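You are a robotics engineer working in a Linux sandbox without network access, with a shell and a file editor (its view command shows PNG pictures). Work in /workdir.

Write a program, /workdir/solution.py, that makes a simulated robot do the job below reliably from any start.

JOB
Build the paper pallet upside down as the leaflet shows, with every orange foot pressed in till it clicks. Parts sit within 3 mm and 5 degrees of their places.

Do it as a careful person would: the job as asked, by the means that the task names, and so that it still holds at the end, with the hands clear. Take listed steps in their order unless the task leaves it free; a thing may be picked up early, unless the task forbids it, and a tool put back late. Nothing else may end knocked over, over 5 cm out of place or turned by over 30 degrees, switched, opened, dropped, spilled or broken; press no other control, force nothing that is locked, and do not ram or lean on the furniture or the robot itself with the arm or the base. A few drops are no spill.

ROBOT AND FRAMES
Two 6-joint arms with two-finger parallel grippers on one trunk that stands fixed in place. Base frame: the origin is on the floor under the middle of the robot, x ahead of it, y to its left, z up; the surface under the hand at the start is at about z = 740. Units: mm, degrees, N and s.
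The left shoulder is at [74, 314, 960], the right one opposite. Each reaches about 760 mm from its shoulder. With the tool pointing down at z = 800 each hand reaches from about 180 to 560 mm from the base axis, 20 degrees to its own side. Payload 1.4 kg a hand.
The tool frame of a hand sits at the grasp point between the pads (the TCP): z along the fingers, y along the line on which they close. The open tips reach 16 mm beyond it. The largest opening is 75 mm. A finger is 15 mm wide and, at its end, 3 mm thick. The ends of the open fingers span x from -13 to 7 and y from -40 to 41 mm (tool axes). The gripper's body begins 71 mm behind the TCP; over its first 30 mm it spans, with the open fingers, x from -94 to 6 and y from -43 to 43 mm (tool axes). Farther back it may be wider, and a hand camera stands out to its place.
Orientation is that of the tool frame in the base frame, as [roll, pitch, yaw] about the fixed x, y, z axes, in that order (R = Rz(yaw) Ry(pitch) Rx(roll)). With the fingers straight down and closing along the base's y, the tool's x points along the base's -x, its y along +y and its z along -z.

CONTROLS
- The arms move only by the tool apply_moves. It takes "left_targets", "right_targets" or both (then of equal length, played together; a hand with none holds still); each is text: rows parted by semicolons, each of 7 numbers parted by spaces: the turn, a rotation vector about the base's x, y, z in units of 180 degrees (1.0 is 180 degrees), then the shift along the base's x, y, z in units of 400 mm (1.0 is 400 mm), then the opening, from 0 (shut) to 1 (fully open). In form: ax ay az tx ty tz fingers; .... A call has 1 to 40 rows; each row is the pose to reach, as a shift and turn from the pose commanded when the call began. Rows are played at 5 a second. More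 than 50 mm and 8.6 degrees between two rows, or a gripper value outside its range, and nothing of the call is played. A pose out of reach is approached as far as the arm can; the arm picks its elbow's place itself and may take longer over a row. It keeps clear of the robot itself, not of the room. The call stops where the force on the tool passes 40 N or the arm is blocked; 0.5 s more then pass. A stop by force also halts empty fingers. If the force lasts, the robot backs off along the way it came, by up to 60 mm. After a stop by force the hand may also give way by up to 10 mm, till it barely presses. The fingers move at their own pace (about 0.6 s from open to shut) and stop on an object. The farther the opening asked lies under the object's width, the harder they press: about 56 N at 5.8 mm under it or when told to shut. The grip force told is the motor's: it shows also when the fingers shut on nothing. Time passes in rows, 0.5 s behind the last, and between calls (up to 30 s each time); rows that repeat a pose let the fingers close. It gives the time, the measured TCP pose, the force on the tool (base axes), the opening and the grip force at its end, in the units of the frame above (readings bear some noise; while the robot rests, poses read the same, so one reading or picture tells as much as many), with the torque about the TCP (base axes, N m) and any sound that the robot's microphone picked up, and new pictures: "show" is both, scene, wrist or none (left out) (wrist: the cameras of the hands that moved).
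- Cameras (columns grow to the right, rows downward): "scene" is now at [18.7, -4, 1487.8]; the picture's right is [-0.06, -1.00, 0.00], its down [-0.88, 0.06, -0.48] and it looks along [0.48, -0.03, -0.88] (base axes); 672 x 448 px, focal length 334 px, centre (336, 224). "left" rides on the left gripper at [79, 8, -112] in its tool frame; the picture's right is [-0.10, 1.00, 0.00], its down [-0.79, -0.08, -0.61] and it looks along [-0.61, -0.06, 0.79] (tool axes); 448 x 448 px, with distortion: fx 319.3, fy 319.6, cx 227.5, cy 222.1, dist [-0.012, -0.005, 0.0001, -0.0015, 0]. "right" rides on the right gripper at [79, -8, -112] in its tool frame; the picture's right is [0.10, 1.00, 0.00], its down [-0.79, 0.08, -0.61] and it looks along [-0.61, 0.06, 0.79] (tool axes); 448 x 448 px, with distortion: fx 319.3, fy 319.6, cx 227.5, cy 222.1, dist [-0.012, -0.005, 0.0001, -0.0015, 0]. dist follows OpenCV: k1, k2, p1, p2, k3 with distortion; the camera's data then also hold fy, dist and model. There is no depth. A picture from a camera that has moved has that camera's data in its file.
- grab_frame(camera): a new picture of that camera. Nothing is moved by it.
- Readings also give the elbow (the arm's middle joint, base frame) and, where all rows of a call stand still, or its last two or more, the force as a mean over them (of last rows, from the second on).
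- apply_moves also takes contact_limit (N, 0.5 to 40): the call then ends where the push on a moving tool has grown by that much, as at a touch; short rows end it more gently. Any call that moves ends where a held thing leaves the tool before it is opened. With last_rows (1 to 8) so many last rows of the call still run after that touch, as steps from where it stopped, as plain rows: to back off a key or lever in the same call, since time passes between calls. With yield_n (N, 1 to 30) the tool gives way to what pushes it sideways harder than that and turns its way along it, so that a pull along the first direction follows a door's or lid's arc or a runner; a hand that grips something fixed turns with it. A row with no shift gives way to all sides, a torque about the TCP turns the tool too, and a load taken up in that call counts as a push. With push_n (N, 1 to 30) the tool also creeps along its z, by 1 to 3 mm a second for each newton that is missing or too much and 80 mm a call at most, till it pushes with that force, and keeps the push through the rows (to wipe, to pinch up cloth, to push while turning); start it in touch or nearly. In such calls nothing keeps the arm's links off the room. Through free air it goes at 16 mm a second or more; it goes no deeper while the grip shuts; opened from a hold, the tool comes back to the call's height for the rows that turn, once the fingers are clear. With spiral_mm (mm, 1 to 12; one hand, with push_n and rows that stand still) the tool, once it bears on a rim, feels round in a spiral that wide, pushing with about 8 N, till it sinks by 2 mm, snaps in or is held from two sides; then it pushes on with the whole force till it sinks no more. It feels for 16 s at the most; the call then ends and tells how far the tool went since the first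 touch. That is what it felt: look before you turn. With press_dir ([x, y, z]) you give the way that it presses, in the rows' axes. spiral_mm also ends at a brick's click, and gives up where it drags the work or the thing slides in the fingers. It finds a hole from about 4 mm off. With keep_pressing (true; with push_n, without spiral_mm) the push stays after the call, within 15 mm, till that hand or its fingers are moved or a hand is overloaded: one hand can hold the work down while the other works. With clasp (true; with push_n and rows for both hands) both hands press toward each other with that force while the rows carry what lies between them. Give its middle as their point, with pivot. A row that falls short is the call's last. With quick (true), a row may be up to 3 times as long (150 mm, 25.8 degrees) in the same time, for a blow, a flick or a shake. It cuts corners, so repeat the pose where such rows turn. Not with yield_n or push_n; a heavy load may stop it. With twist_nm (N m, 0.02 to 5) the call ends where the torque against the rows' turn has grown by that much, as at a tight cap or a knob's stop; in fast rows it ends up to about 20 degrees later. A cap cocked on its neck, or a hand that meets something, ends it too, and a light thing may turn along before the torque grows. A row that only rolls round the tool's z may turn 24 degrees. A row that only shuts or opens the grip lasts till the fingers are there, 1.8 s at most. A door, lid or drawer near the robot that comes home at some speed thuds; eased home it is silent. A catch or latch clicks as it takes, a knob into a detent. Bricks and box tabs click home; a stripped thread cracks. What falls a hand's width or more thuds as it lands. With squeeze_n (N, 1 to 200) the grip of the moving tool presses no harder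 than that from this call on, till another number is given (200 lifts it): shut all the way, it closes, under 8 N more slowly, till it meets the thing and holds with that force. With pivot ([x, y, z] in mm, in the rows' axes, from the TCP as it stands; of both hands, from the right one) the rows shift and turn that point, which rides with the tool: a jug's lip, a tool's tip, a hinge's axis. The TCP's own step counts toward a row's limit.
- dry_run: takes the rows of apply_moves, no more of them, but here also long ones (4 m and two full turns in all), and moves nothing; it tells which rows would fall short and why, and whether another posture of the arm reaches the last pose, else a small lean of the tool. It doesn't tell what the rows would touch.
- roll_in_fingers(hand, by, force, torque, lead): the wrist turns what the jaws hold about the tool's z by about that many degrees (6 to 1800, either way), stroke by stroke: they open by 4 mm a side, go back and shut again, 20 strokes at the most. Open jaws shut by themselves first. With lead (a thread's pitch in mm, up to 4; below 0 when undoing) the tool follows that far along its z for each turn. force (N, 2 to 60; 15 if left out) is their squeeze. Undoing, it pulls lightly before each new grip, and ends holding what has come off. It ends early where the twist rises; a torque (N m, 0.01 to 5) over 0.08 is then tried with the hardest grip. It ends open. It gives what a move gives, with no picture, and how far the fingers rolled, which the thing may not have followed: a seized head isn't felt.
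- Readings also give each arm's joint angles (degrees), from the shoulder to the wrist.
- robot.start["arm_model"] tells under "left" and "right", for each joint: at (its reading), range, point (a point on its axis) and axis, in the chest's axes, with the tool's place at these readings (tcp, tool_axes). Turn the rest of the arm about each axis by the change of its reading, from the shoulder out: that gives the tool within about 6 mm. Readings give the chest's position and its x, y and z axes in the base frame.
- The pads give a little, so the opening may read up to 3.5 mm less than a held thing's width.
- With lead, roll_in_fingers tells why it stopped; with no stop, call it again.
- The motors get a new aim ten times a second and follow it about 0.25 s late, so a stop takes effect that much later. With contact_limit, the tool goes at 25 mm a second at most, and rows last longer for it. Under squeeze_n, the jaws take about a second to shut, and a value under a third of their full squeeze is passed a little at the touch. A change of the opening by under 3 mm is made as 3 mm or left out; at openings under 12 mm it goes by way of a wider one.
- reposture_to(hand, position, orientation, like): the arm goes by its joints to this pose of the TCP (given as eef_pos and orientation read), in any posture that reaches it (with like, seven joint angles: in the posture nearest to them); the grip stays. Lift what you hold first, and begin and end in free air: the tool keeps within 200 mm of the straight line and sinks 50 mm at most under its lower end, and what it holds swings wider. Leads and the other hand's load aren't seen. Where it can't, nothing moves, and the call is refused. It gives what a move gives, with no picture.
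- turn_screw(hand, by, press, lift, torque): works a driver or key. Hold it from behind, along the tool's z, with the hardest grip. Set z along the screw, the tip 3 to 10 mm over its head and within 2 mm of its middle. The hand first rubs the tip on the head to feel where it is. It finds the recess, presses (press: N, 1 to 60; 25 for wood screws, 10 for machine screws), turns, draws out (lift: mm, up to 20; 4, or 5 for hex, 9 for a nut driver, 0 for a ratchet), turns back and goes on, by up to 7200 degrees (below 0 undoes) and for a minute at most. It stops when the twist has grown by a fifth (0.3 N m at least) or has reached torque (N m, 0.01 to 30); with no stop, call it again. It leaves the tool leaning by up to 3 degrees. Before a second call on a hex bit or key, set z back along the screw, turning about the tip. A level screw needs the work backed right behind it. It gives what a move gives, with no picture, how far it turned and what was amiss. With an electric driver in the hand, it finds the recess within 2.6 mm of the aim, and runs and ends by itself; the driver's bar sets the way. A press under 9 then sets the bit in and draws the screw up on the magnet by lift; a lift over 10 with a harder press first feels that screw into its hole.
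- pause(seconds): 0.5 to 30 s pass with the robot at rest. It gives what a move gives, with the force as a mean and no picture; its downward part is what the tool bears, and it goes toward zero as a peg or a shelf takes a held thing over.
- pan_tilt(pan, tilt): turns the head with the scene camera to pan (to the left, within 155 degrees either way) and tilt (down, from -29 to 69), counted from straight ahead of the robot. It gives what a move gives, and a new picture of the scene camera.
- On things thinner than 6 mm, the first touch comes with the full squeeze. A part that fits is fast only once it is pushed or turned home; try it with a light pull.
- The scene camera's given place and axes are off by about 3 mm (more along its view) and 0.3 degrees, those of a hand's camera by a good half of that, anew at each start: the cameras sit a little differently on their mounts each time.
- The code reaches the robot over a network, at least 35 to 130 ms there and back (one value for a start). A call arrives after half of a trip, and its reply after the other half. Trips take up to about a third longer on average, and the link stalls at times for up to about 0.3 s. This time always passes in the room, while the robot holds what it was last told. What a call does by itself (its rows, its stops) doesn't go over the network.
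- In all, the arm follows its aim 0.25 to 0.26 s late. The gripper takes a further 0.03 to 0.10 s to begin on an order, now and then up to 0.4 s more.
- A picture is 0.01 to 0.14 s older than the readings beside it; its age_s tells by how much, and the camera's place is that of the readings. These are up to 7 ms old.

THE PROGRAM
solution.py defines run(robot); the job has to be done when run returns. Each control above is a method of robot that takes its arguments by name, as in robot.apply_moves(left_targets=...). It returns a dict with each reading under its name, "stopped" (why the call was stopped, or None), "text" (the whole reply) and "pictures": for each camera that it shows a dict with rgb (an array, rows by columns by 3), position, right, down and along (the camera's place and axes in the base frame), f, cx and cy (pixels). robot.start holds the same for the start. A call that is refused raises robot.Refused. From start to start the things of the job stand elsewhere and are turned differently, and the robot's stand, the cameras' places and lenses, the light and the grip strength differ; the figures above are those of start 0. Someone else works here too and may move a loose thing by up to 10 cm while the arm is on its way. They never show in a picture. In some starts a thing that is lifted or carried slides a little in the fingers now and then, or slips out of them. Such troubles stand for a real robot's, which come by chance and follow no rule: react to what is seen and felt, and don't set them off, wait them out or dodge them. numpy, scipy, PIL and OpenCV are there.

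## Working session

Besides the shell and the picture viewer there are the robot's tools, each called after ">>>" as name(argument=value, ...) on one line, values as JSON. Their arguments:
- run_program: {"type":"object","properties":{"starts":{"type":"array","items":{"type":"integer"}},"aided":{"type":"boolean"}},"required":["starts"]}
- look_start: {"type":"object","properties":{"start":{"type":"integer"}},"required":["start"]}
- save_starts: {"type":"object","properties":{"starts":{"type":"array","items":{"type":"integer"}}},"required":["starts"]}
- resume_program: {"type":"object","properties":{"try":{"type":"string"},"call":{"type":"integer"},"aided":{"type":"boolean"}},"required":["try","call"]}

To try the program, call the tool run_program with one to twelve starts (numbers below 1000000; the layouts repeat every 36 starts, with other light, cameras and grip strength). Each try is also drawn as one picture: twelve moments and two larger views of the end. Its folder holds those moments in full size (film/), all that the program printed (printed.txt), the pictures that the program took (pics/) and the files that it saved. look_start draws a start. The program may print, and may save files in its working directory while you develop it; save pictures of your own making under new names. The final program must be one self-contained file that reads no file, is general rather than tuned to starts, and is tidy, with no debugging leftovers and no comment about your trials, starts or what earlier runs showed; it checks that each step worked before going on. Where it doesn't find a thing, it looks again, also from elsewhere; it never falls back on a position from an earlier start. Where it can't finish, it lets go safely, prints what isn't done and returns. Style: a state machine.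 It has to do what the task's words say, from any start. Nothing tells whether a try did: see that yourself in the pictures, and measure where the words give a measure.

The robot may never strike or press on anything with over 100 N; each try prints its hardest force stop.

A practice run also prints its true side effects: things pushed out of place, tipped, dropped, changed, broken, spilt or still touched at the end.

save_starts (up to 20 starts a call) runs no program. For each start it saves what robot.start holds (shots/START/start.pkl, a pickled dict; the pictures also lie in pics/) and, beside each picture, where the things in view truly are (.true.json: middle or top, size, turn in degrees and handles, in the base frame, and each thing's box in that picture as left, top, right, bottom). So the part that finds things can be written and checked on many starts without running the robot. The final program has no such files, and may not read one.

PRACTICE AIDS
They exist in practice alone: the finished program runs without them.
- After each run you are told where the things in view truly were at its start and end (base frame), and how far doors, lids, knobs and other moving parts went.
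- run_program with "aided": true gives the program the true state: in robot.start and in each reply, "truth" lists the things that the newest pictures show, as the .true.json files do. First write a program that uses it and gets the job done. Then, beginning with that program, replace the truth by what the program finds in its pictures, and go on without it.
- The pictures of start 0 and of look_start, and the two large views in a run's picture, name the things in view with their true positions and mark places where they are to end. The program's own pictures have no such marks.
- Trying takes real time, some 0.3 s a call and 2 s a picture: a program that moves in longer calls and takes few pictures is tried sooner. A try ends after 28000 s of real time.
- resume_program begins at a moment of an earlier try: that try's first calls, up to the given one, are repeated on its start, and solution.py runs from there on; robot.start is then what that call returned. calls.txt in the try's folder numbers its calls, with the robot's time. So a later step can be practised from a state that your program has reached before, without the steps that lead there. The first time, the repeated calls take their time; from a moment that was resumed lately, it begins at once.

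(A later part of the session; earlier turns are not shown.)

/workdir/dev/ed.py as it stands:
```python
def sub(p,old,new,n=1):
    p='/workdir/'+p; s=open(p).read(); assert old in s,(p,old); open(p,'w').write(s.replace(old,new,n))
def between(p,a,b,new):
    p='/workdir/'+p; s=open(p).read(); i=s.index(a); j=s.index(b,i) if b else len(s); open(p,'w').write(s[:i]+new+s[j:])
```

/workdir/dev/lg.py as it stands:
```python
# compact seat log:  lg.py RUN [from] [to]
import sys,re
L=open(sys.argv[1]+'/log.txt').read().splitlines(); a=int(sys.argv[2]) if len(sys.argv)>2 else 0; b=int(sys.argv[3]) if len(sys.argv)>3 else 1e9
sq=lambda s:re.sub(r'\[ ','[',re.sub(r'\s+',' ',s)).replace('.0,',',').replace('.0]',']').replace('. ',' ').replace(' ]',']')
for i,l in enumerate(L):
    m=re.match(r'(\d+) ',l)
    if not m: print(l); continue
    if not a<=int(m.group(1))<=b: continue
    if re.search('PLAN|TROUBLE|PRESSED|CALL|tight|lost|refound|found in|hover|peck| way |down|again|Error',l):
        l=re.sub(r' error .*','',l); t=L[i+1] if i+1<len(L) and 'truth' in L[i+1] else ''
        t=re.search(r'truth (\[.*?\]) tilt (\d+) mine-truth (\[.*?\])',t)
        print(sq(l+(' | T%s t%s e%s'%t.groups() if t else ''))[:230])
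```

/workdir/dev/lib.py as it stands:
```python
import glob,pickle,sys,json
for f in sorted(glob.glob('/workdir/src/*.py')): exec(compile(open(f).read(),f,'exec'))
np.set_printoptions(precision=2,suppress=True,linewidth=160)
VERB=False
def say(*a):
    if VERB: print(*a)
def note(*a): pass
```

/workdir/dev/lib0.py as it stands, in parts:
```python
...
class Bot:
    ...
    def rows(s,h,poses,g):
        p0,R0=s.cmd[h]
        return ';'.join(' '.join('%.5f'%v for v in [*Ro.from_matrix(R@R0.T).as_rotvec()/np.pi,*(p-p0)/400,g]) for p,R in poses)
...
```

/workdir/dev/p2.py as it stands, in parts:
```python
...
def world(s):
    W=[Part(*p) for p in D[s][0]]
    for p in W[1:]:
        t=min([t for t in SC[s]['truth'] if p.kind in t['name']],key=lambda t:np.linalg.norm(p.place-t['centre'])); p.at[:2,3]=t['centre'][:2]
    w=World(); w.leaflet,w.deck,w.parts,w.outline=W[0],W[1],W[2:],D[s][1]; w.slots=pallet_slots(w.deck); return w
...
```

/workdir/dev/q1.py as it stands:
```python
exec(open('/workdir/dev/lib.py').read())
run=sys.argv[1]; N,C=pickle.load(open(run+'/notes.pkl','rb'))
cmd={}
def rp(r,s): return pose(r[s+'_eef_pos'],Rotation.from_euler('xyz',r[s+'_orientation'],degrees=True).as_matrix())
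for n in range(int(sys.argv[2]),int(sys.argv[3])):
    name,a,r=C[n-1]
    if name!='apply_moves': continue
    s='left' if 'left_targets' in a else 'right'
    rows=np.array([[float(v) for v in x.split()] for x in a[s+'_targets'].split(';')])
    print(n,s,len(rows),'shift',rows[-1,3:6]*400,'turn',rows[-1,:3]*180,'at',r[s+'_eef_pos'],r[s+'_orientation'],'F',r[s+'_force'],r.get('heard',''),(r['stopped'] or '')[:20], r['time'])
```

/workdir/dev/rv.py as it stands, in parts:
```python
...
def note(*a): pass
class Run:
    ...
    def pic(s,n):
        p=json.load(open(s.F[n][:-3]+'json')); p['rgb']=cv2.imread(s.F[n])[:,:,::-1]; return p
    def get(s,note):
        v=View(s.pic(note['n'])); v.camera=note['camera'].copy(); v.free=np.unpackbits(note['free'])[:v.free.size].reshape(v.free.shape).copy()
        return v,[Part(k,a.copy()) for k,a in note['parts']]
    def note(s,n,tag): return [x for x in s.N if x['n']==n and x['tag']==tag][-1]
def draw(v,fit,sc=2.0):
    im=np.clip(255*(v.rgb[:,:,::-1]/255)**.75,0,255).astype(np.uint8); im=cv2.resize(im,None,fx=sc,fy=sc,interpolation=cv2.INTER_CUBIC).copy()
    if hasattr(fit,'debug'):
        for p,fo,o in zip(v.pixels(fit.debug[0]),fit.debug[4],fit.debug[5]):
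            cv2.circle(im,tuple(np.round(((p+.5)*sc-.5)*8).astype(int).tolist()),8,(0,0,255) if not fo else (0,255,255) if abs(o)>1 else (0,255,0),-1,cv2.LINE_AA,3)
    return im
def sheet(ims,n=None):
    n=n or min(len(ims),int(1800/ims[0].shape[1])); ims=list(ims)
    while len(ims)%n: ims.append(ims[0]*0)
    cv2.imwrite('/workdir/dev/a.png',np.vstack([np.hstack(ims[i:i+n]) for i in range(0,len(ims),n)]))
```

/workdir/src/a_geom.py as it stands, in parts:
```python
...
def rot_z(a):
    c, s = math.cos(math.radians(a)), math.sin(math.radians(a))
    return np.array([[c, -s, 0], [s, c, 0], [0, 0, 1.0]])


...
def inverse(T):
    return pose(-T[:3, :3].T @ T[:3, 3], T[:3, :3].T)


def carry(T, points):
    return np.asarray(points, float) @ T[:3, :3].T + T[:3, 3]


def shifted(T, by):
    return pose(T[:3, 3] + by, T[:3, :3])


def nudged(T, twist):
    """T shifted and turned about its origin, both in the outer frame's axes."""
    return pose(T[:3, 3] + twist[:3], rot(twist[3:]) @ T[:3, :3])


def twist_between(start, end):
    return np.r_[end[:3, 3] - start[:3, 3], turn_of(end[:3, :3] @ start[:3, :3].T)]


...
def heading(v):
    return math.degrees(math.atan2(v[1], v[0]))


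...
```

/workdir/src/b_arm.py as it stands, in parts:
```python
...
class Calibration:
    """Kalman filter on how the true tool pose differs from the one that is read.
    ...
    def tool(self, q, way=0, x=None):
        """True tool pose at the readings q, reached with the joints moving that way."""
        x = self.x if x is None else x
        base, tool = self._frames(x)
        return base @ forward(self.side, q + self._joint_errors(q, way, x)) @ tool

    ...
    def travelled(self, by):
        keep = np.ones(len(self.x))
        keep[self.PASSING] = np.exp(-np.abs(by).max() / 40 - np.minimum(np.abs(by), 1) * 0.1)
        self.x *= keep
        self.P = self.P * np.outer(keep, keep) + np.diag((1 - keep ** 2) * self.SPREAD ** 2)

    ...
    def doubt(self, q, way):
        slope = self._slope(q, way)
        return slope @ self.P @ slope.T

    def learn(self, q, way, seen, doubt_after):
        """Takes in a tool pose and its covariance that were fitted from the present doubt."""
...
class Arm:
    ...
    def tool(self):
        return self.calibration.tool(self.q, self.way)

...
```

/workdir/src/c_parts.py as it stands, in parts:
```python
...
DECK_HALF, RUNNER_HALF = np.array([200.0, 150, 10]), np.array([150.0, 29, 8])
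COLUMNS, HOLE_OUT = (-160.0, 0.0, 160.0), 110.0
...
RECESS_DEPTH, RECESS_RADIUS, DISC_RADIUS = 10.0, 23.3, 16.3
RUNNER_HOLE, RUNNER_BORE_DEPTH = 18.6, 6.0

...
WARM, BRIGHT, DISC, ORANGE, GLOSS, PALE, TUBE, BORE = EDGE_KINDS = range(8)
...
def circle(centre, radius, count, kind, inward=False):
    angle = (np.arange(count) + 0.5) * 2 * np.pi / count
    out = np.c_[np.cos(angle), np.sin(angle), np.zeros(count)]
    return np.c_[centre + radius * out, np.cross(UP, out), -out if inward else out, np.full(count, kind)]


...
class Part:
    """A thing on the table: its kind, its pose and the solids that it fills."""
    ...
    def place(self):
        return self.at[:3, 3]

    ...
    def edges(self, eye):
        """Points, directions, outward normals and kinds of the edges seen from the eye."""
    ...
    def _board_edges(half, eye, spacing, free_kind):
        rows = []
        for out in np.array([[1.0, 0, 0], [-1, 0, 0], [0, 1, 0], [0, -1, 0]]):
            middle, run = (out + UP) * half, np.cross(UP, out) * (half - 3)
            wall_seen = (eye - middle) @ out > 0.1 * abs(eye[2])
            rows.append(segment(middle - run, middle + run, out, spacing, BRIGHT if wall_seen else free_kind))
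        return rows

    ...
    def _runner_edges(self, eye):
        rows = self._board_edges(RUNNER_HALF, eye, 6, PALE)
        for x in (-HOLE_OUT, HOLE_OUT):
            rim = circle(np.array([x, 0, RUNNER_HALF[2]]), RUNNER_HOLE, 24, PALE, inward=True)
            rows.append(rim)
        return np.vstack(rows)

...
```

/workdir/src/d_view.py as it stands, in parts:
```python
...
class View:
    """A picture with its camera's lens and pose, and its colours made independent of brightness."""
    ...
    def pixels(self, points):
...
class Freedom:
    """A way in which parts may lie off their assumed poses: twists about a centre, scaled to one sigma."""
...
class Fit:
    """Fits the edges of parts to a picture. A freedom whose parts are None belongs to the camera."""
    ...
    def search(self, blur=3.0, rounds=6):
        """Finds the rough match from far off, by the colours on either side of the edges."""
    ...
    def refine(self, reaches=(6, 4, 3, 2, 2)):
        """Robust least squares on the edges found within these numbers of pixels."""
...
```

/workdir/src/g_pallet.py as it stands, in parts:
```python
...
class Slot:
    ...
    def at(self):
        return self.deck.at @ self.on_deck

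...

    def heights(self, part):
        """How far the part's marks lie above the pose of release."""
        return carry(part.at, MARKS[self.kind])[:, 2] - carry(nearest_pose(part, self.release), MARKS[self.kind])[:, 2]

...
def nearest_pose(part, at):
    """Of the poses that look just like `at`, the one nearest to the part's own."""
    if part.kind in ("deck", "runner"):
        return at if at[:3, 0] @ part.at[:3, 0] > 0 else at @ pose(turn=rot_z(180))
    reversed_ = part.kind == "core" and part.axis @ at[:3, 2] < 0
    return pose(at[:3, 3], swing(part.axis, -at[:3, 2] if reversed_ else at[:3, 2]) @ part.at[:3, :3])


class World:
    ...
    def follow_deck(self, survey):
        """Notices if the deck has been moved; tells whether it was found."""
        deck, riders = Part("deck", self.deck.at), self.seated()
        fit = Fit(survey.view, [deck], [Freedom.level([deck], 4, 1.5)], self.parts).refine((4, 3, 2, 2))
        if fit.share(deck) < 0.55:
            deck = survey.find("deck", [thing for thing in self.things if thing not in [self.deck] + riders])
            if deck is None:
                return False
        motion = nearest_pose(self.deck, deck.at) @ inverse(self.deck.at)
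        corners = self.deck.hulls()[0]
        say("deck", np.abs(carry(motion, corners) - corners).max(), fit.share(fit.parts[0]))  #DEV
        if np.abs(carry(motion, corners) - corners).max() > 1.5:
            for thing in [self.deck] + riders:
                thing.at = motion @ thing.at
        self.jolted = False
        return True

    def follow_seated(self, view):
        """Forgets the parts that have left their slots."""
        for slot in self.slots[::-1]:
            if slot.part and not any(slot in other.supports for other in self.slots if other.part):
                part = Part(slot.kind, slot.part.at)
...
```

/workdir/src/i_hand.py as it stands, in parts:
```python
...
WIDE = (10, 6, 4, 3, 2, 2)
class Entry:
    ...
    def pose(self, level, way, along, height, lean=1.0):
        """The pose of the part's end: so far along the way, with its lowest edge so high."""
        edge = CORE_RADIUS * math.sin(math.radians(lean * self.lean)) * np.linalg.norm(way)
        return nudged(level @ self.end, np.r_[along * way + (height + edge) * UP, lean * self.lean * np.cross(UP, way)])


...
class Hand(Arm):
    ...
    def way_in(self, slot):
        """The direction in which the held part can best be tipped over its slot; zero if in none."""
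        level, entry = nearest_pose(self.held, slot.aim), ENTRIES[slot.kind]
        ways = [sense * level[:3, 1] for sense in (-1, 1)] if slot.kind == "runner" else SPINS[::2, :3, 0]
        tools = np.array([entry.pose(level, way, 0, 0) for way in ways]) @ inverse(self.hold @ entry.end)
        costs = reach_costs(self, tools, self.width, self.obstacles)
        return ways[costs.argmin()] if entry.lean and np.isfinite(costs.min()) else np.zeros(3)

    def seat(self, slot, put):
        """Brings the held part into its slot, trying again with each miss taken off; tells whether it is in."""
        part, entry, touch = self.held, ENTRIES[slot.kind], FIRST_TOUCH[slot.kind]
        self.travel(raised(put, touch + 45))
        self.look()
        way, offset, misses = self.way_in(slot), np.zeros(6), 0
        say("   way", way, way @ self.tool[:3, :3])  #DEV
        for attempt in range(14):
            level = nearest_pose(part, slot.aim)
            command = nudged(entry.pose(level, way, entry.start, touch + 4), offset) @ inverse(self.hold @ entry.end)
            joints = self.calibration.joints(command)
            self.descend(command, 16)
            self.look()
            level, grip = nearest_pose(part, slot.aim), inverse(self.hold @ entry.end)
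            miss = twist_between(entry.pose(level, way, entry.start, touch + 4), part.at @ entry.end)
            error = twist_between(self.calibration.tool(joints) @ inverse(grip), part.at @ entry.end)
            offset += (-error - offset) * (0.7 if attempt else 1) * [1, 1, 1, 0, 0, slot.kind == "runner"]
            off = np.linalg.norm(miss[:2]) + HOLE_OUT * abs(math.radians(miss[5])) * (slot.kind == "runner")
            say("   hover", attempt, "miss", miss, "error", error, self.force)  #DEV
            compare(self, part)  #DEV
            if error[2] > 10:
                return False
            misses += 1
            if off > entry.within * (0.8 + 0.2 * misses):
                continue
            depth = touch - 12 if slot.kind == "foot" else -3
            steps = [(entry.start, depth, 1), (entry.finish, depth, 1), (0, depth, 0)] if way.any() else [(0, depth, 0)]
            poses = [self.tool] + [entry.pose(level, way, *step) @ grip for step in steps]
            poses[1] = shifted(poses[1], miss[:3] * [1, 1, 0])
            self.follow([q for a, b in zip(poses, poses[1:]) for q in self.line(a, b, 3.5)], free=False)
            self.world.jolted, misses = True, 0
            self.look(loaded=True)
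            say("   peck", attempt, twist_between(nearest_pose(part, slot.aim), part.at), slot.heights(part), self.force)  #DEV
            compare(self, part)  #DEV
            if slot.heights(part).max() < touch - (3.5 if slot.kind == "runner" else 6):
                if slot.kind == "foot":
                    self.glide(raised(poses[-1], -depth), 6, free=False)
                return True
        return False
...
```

View /workdir/dev/a.png

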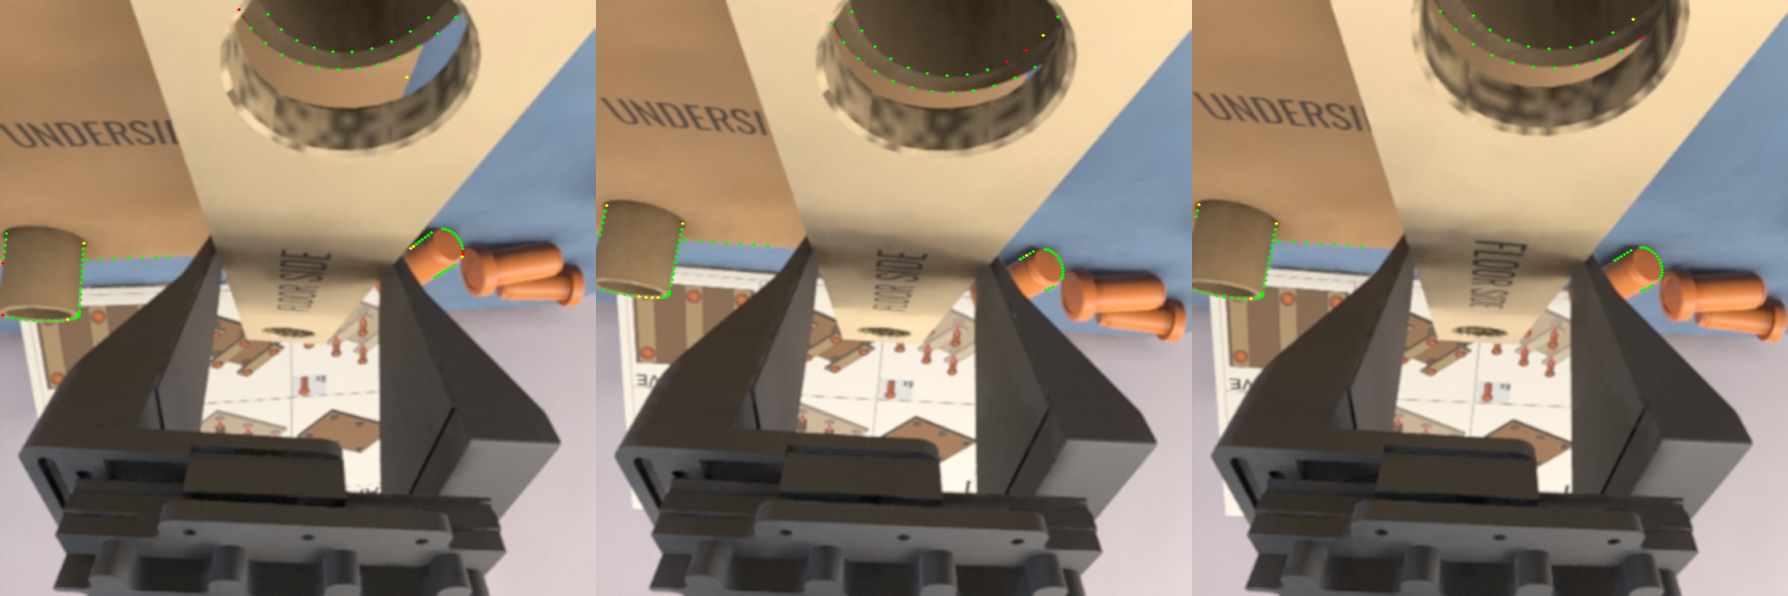

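```bash
cd /workdir; cat > dev/q9.py <<'E'
exec(open('/workdir/dev/rv.py').read())
R=Run(sys.argv[1]); ims=[]
for n in map(int,sys.argv[2:]):
    pn=R.note(n,'part'); v,(ru,)=R.get(pn); sc=3
    im=cv2.resize(np.clip(255*(v.rgb[:,:,::-1]/255)**.75,0,255).astype(np.uint8),None,fx=sc,fy=sc,interpolation=cv2.INTER_CUBIC).copy()
    for x in (-110,110):
      for z,r,c in((8,18.6,(0,255,0)),(-2,18.6,(255,0,0))):
        for p in v.pixels(carry(ru.at,circle(np.array([x,0,z]),r,40,0)[:,:3])): cv2.circle(im,tuple(np.round((p+.5)*sc-.5).astype(int).tolist()),1,c,-1)
    for p in v.pixels(carry(ru.at,np.vstack(Part._board_edges(RUNNER_HALF,np.array([0,0,100.]),3,0))[:,:3])): cv2.circle(im,tuple(np.round((p+.5)*sc-.5).astype(int).tolist()),1,(0,0,255),-1)
    print(n,carry(inverse(ru.at),v.eye)); ims.append(im[:820,300:1180])
sheet(ims,2)
E
python dev/q9.py runs/021_start14 190 249
```

```text
190 [-161.98   -7.27   55.99]
249 [-156.9    -8.46   58.63]
```

View /workdir/dev/a.png

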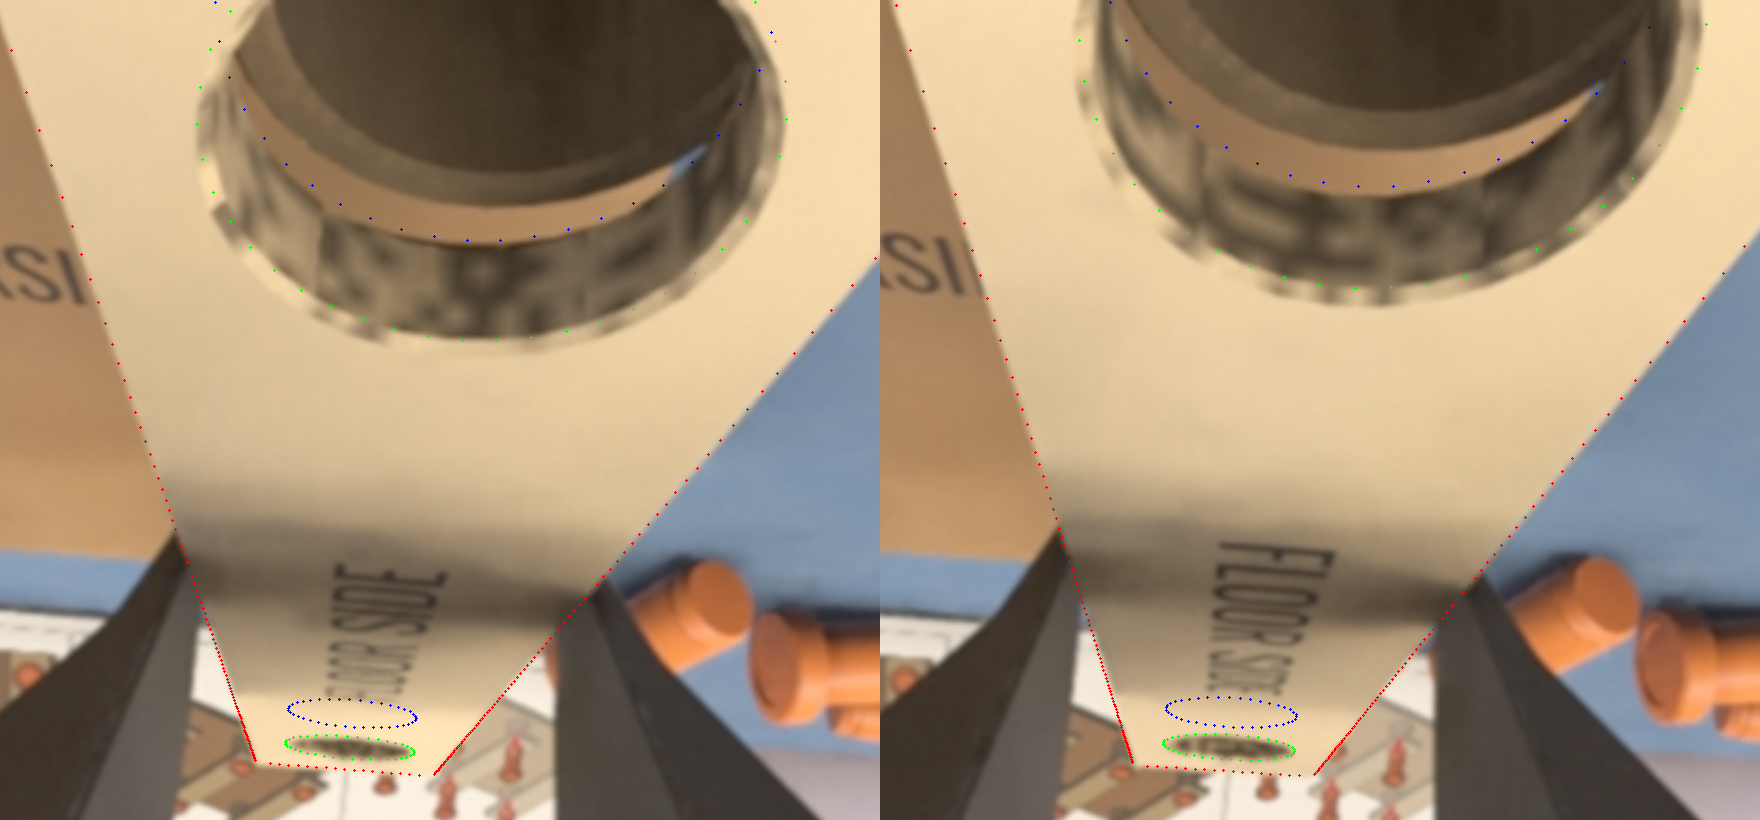

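```bash
cd /workdir; cat > dev/q10.py <<'E'
exec(open('/workdir/dev/rv.py').read())
R=Run(sys.argv[1]); ims=[]
for n in map(int,sys.argv[2:]):
    im=R.pic(n)['rgb'][:,:,::-1]; ims.append(cv2.resize((255*(im/255)**.75).astype(np.uint8),None,fx=2,fy=2,interpolation=cv2.INTER_CUBIC))
sheet(ims,2)
E
grep -n "look" runs/021_start9/log.txt | sed -n '62,90p' | cut -c1-90 | head -5; python dev/lg.py runs/021_start9 | grep PLAN | sed -n 7,12p; python dev/q10.py runs/021_start9 $(grep "look" runs/021_start9/log.txt | awk '$1>270{print $1}' | sed -n '1p;6p')
```

```text
276:164    look d5/5 f28/29 f27/27 c63/64 [-2.1  0.1  0.  -0.3 -0.1  0.3]
279:166    look f19/22 f24/26 c10/13 [ 0.8 -1.4 -0.8 -0.2 -0.  -0.2]
283:168    look f27/28 f16/16 c4/5 [-0.1 -0.1 -0.3 -0.   0.  -0. ]
287:170    look f11/12 f11/12 c12/14 [ 0.1  0.2  0.4 -0.  -0.2 -0.1]
291:173    look d9/10 f37/38 f51/56 r122/123 c51/54 [-0.5 -0.2 -0.4 -0.2  0.1  0.1]
154 PLAN runner right [396.1 -532.8 748] -> [372.9 132.2 812] slot a-45 l-18 s0 k0 2.1
175 PLAN runner right [369.8 -386.5 748] -> [373.7 -27.6 812] slot a-60 l0 s0 k0 1.8
198 PLAN runner right [388.2 -285.2 748] -> [374.1 -188.3 812] slot a-60 l0 s0 k0 1.8
219 PLAN foot left [290.1 523.5 761] -> [263.5 -189.1 829] slot a35 l-48 s0 k0 1.7
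243 PLAN foot left [526.9 367.6 761] -> [283.2 51.4 801] a35 l36 s0 k0 3.0
261 PLAN foot left [281.6 50 801] -> [263.1 131.3 829] slot a35 l-6 s0 k0 0.2
```

View /workdir/dev/a.png

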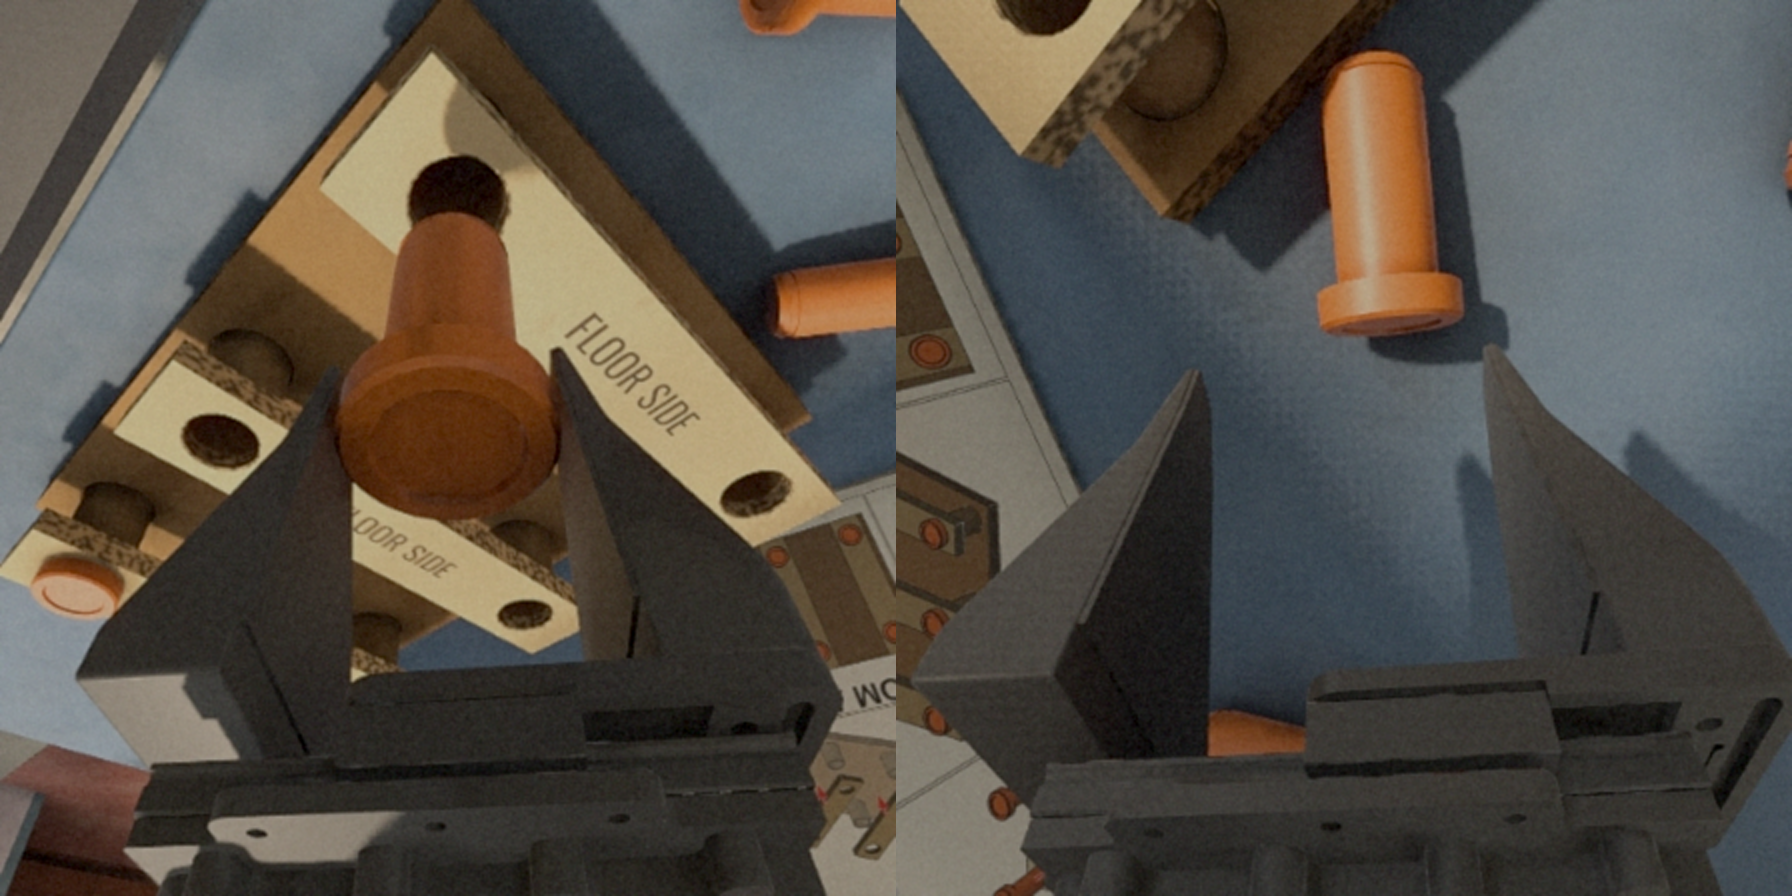

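```bash
cd /workdir; cat > /tmp/e.py <<'E'
exec(open('dev/ed.py').read())
sub('src/c_parts.py','''        for x in (-HOLE_OUT, HOLE_OUT):
            rim = circle(np.array([x, 0, RUNNER_HALF[2]]), RUNNER_HOLE, 24, PALE, inward=True)
            rows.append(rim)
''','''        for x in (-HOLE_OUT, HOLE_OUT):
            rows.append(circle(np.array([x, 0, RUNNER_HALF[2] - CHAMFER / 2]), RUNNER_HOLE + CHAMFER / 2, 24, PALE, inward=True))
''')
sub('src/c_parts.py','RUNNER_HOLE, RUNNER_BORE_DEPTH = 18.6, 6.0','RUNNER_HOLE, CHAMFER, RUNNER_BORE_DEPTH = 18.2, 1.2, 6.0')
sub('src/i_hand.py','''        way, offset, misses = self.way_in(slot), np.zeros(6), 0
''','''        way, offset, misses, tries = self.way_in(slot), np.zeros(6), 0, 0
''')
sub('src/i_hand.py','for attempt in range(14):\n            level = nearest_pose(part, slot.aim)','for attempt in range(20):\n            level = slot.trial(part, tries)')
sub('src/i_hand.py','level, grip = nearest_pose(part, slot.aim), inverse','level, grip = slot.trial(part, tries), inverse')
sub('src/i_hand.py','self.world.jolted, misses = True, 0','self.world.jolted, misses, tries = True, 0, tries + 1')
sub('src/i_hand.py','''                return True
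        return False

    def press''','''                return True
            if tries > 6:
                break
        return False

    def press''')
sub('src/g_pallet.py','''    def heights(self, part):''','''    def trial(self, part, failed):
        """The pose to aim the part at, ever farther to alternate sides after so many failed tries."""
        way = rot_z(heading(self.at[:3, 0]) + (180 if self.kind == "runner" else 137) * failed)[:, 0]
        return shifted(nearest_pose(part, self.aim), way * min(1.8 * failed, 1.2 + 0.5 * failed))

    def heights(self, part):''')
E
python /tmp/e.py; grep -n "" runs/021_start14/log.txt | tail -62 | head -24| cut -c1-170; python dev/ov.py runs/021_start14 418,420,423 1.3
```

```text
815:418 deck 0.03718346233290504 1.0
816:418    world [480.0, -77.0, 750.0] -91.0 [-0.8 -0.7] missing [0, 0, 0] bad []
817:418 == plan
818:418 PLAN runner right [ 559.4 -588.4  748. ] -> [481.7  82.3 812. ] slot a-30 l-45 s0 k0 4.6
819:418 == sight
820:420    look d1/15 [ 1.   0.8  3.1  0.1 -0.3  0. ]
821:420    refound 0.0 None
822:420       fit 0.04 [126.] [ 0.8 -1.5 -1.6 -0.6  0.8 -1.9]
823:420       fit 0.36 [149.] [-17.    6.8   0.6  -0.3  14.5   5.4]
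824:420 TROUBLE a runner is not where it was
825:420 == recover
826:421 == survey
827:423 deck 0.02129876974038325 1.0
828:423 found in slot runner [481.7  82.3 812. ] [65.  45.1]
829:423    world [480.0, -77.0, 750.0] -91.0 [-0.8 -0.7] missing [0, 0, 0] bad [('runner', [478.0, 82.0, 812.0], ([442.0, -408.0, 748.0], 0))]
830:423 == plan
831:423 PLAN runner left [478.1  82.3 812. ] -> [481.7  82.3 812. ] slot a-45 l-18 s0 k0 0.9
832:423 == sight
833:425    look d39/39 c0/0 c14/15 [-0.  -0.8 -0.  -0.  -0.  -0.1]
834:425       fit 0.45 [124.] [-2.9  1.9 -0.7  0.5  2.3  0.3]
835:425       fit 0.44 [124.] [-4.4  1.7  1.2  1.   2.9  0.3]
836:425       fit 0.45 [124.] [-5.9  2.1 -1.6  0.4  2.1  0.2]
837:425       fit 0.46 [105.] [-15.4   3.1  -7.8  -1.6  14.1   2.4]
838:425       fit 0.33 [124.] [-5.   1.2 -1.  -0.3 -2.2 -0.3]
```

View /workdir/dev/a.png

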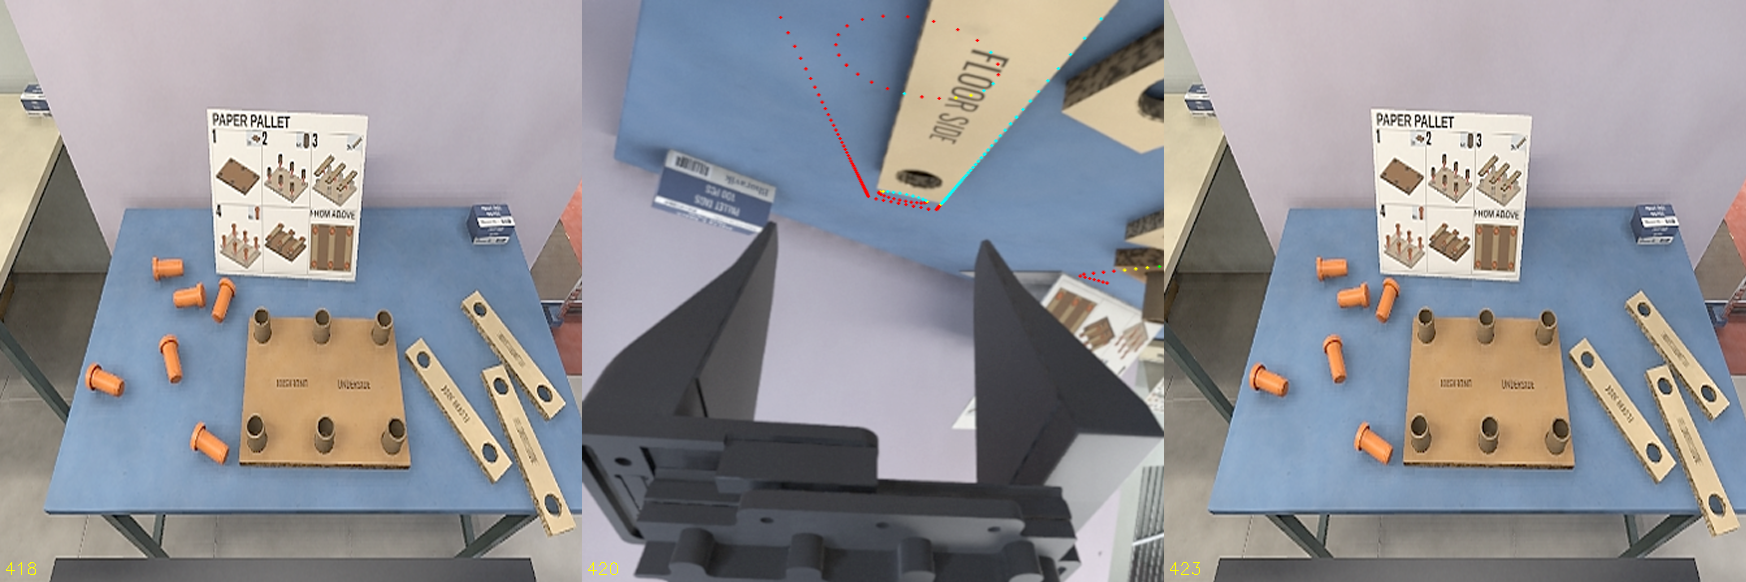

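```bash
cd /workdir; cat > dev/hv.py <<'E'
# hv.py RUN calls : hull overlay of the look's parts
exec(open('/workdir/dev/rv.py').read())
R=Run(sys.argv[1]); ims=[]
for n in map(int,sys.argv[2].split(',')):
    v,parts=R.get(R.note(n,'look')); sc=float(sys.argv[3]) if len(sys.argv)>3 else 1.3
    im=draw(v,None,sc)
    for p in parts:
        pts=p.edges(v.eye)[0]; pts=pts[(pts-v.eye)@v.camera[:3,2]>10]
        for q in v.pixels(pts): cv2.circle(im,tuple(np.round((q+.5)*sc-.5).astype(int).tolist()),1,(0,255,0),-1)
    p=R.pic(n); given=View(p).camera; print(n,'seen-given',twist_between(given,v.camera),[(p.kind,p.place.round(),round(heading(p.at[:3,0]))) for p in parts[1:]])
    ims.append(im)
sheet(ims)
E
python dev/hv.py runs/021_start14 359,414,420; python - <<'E'
import pickle
N,C=pickle.load(open('/workdir/runs/021_start14/notes.pkl','rb'))
print([(t['name'],t['centre'],t['yaw']) for t in C[419][2]['truth']], C[419][2]['pictures'] if 'pictures' in C[419][2] else '', {k:v for k,v in C[418][2].items() if 'right' in k})
E
```

```text
359 seen-given [-11.95  -9.39   3.54  -4.41  -4.8   -0.71] [('runner', array([ 428., -392.,  748.]), 32), ('runner', array([ 370., -560.,  748.]), 12), ('runner', array([ 559., -590.,  748.]), 30), ('core', array([ 586., -240.,  780.]), -169), ('core', array([ 366., -238.,  780.]), -74)]
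414 seen-given [-9.39 -7.07  3.47 -4.17 -5.13 -0.59] [('runner', array([ 371., -560.,  748.]), 12), ('runner', array([ 559., -588.,  748.]), 31), ('core', array([ 587., -240.,  780.]), -169), ('core', array([ 367., -238.,  780.]), -75)]
420 seen-given [-11.82 -11.25   5.15  -4.98  -3.4   -0.33] []
[('pallet deck', [480.0, -77.0, 750.0], -91.0), ('pallet core', [367.0, -236.0, 780.0], -150.0), ('pallet core', [370.0, -75.0, 780.0], -129.0), ('pallet core', [373.0, 86.0, 780.0], -148.0), ('pallet core', [593.0, 82.0, 780.0], 127.0), ('pallet core', [587.0, -239.0, 780.0], -151.0), ('pallet core', [589.0, -78.0, 780.0], -156.0), ('pallet runner', [442.0, -408.0, 748.0], -57.0), ('pallet runner', [558.0, -588.0, 748.0], -60.0), ('pallet runner', [370.0, -559.0, 748.0], 102.0), ('pallet foot', [361.0, 195.0, 761.0], -115.0), ('pallet foot', [484.0, 479.0, 761.0], -106.0), ('pallet foot', [530.0, 319.0, 761.0], 133.0), ('pallet foot', [670.0, 200.0, 761.0], -118.0), ('pallet foot', [682.0, 297.0, 761.0], 15.0), ('pallet foot', [761.0, 372.0, 761.0], -10.0)]  {'right_eef_pos': [511.0, -609.7, 814.3], 'right_orientation': [170.2, 44.3, -155.3], 'right_force': [5.0, -6.2, -0.5], 'right_mean force': [-0.36, 0.56, -0.52], 'right_wrist_torque': [0.04, 0.15, -0.02], 'right_width': 72.1, 'right_grasp_force': 0.1, 'right_joint angles': [-43.7, 74.2, 0.0, 28.6, 69.5, 45.3, -69.3], 'right_elbow': [258.3, -489.0, 1032.0], "right joints allow a turn about the tool's z of": [0.0, -40.0]}
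```

View /workdir/dev/a.png

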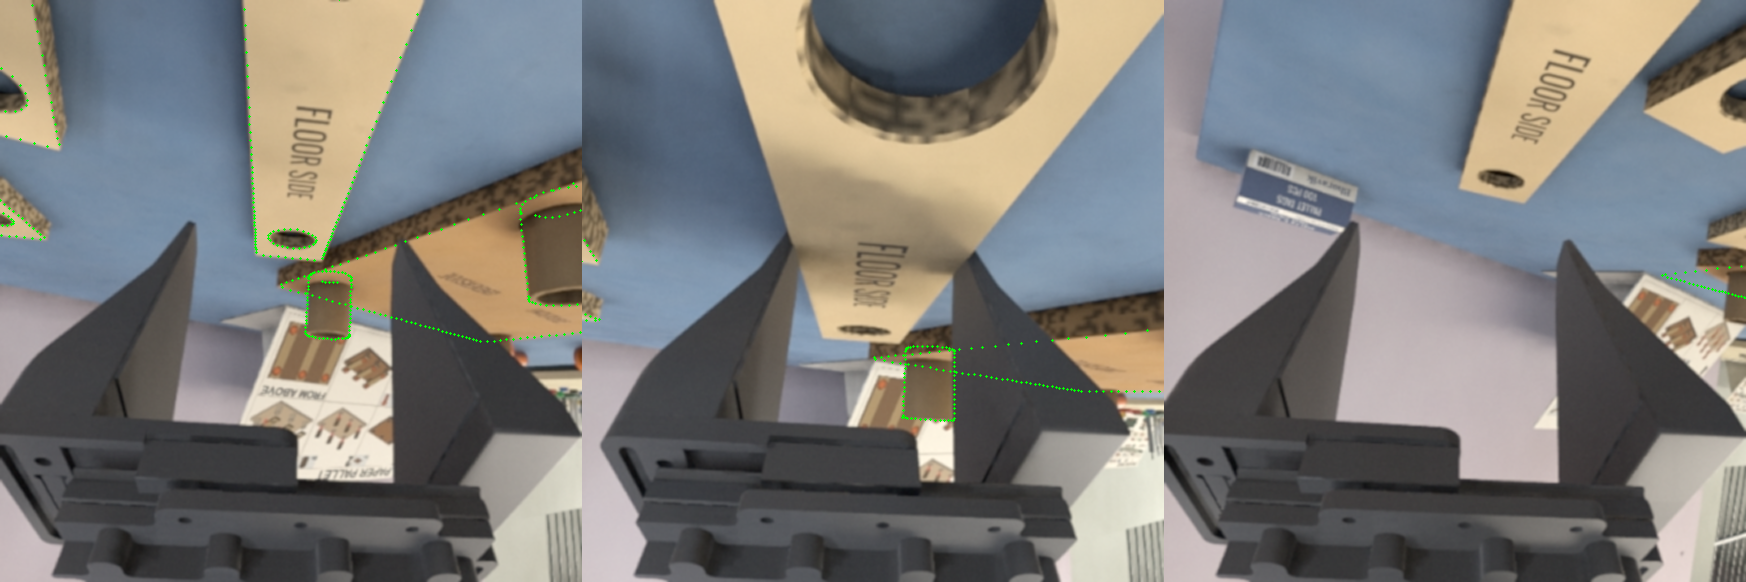

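```bash
cd /workdir; python dev/q1.py runs/021_start14 419 423; python - <<'E'
exec(open('/workdir/dev/rv.py').read())
R=Run('runs/021_start14')
print(R.C[419][2].keys()); p=R.pic(420); print({k:v for k,v in p.items() if k!='rgb'})
r=R.C[418][2]; T=pose(r['right_eef_pos'],Rotation.from_euler('xyz',r['right_orientation'],degrees=True).as_matrix()); print(inverse(T)@View(p).camera)
r=R.C[357][2]; T=pose(r['right_eef_pos'],Rotation.from_euler('xyz',r['right_orientation'],degrees=True).as_matrix()); print(inverse(T)@View(R.pic(359)).camera)
print(R.C[418][1]['right_targets'].split(';')[-8:])
E
```

```text
419 right 17 shift [ 424.04  -82.54 -206.18] turn [  0.4  -49.42  72.58] at [511.0, -609.7, 814.3] [170.2, 44.3, -155.3] F [5.0, -6.2, -0.5]   790.9
421 right 5 shift [-7.68  3.26 49.39] turn [-0.07  0.44 -0.37] at [512.4, -611.7, 864.9] [173.4, 45.1, -153.2] F [4.8, -3.9, -0.9]   792.8
422 right 17 shift [-418.64   86.13  148.88] turn [  0.86  50.79 -71.31] at [93.8, -518.3, 1016.5] [179.6, -1.1, 134.6] F [0.0, 2.4, -1.7]   796.8
dict_keys(['stopped', 'taken', 'truth'])
{'position': [402.8, -690.4, 837.2], 'right': [-0.583, 0.8108, 0.052], 'down': [0.1312, 0.0307, 0.9909], 'along': [0.8018, 0.5845, -0.1243], 'f': 319.3, 'cx': 227.5, 'cy': 222.1, 'fy': 319.6, 'dist': [-0.012, -0.005, 0.0001, -0.0015, 0], 'model': 'radial', 'age_s': 0.079}
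[[   0.1    -0.79   -0.61   78.49]
 [   0.99    0.08    0.06   -9.21]
 [  -0.     -0.61    0.79 -111.79]
 [   0.      0.      0.      1.  ]]
[[   0.1    -0.79   -0.61   78.47]
 [   1.      0.08    0.06   -8.33]
 [  -0.     -0.61    0.79 -111.82]
 [   0.      0.      0.      1.  ]]
[' 0.00297 -0.19438 0.29879 0.78460 -0.30723 -0.32282 0.96000', ' 0.00300 -0.22029 0.33441 0.88292 -0.28681 -0.38494 0.96000', ' 0.00275 -0.24698 0.36927 0.97538 -0.25299 -0.44946 0.96000', ' 0.00223 -0.27456 0.40321 1.06011 -0.20635 -0.51545 0.96000', ' 0.00223 -0.27456 0.40321 1.06011 -0.20635 -0.51545 0.96000', ' 0.00223 -0.27456 0.40321 1.06011 -0.20635 -0.51545 0.96000', ' 0.00223 -0.27456 0.40321 1.06011 -0.20635 -0.51545 0.96000', ' 0.00223 -0.27456 0.40321 1.06011 -0.20635 -0.51545 0.96000']
```

```bash
cd /workdir; cat > dev/q11.py <<'E'
exec(open('/workdir/dev/rv.py').read())
R=Run('runs/021_start14')
def rd(n):
    r=[c[2] for c in R.C[:n] if 'right_eef_pos' in c[2]][-1]
    return np.delete(np.array(r['right_joint angles']),2),pose(r['right_eef_pos'],Rotation.from_euler('xyz',r['right_orientation'],degrees=True).as_matrix())
q,T=rd(420); v,parts=R.get(R.note(420,'look')); mount=inverse(T)@View(R.pic(420)).camera; used=v.camera.copy()
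ps=[parts[0]]+[p for p in R.get(R.note(414,'look'))[1] if p.kind=='runner']
f=Fit(v,ps,[Freedom(None,(v.camera@inverse(mount))[:3,3],np.diag([8,8,8,3,3,3]))]).search().refine(WIDE); print('refit',twist_between(used@inverse(mount),v.camera@inverse(mount)),f.matched,f.shown); true=v.camera@inverse(mount)
for upto in (18,182,222,300,419):
    c=Calibration('right'); last=None
    for nt in R.N:
        if nt['tag']!='look' or nt['cam']!='right' or nt['n']>upto: continue
        qq,TT=rd(nt['n']); m=inverse(TT)@View(R.pic(nt['n'])).camera
        if last is not None: c.travelled(qq-last)
        last=qq; B=c.doubt(qq,0); Rn=np.diag([1,1,1,.2,.2,.2])**2; K=B@np.linalg.inv(B+Rn)
        c.learn(qq,0,nudged(c.tool(qq),K@twist_between(c.tool(qq),nt['camera']@inverse(m))),B-K@B)
    c.travelled(q-last); print(upto,'err',twist_between(c.tool(q),true),'sd',np.sqrt(np.diag(c.doubt(q,0))),c.x[:6])
sheet([draw(v,f,1.3)])
E
python dev/q11.py
```

```text
refit [  9.72 -11.71   6.37  -1.81  -7.5   -0.58] [12.  1. 41.] [ 19.  36. 123.]
18 err [  6.44 -10.48   4.29  -1.33  -7.26  -0.64] sd [4.96 3.21 4.6  0.64 0.57 0.35] [ 0.88 -0.75 -0.47 -5.47  2.09  0.94]
182 err [  9.95 -10.39   8.9   -1.68  -7.22  -0.64] sd [1.93 2.01 2.68 0.36 0.36 0.25] [ 0.69  0.   -0.81 -6.15  2.19  0.73]
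222 err [ 10.31 -10.35   8.69  -1.69  -7.12  -0.57] sd [1.83 1.96 2.63 0.34 0.35 0.24] [ 0.62  0.04 -0.87 -6.09  2.16  0.66]
300 err [ 10.2  -10.97   9.33  -1.7   -7.41  -0.65] sd [1.58 1.81 2.42 0.3  0.31 0.23] [ 0.69 -0.09 -0.67 -6.18  2.34  0.71]
419 err [ 10.07 -10.89   9.37  -1.67  -7.47  -0.68] sd [1.51 1.78 2.34 0.29 0.3  0.23] [ 0.73 -0.11 -0.63 -6.22  2.41  0.74]
```

```bash
cd /workdir; cat >> dev/q11.py <<'E'
ims=[]
_,pp=R.get(R.note(414,'look')); allp=[pp[0]]+[Part('runner',pose((x,y,748),rot_z(a))) for x,y,a in((442,-408,33),(558,-588,30),(370,-559,12))]
for cam in (used,View(R.pic(420)).camera):
    v.camera=cam; im=draw(v,None,1.6)
    for p in allp:
        pts=p.edges(v.eye)[0]; pts=pts[(pts-v.eye)@v.camera[:3,2]>10]
        for q in v.pixels(pts): cv2.circle(im,tuple(np.round((q+.5)*1.6-.5).astype(int).tolist()),1,(0,255,0),-1)
    ims.append(im)
sheet(ims)
E
python dev/q11.py >/dev/null
```

```text
(no output)
```

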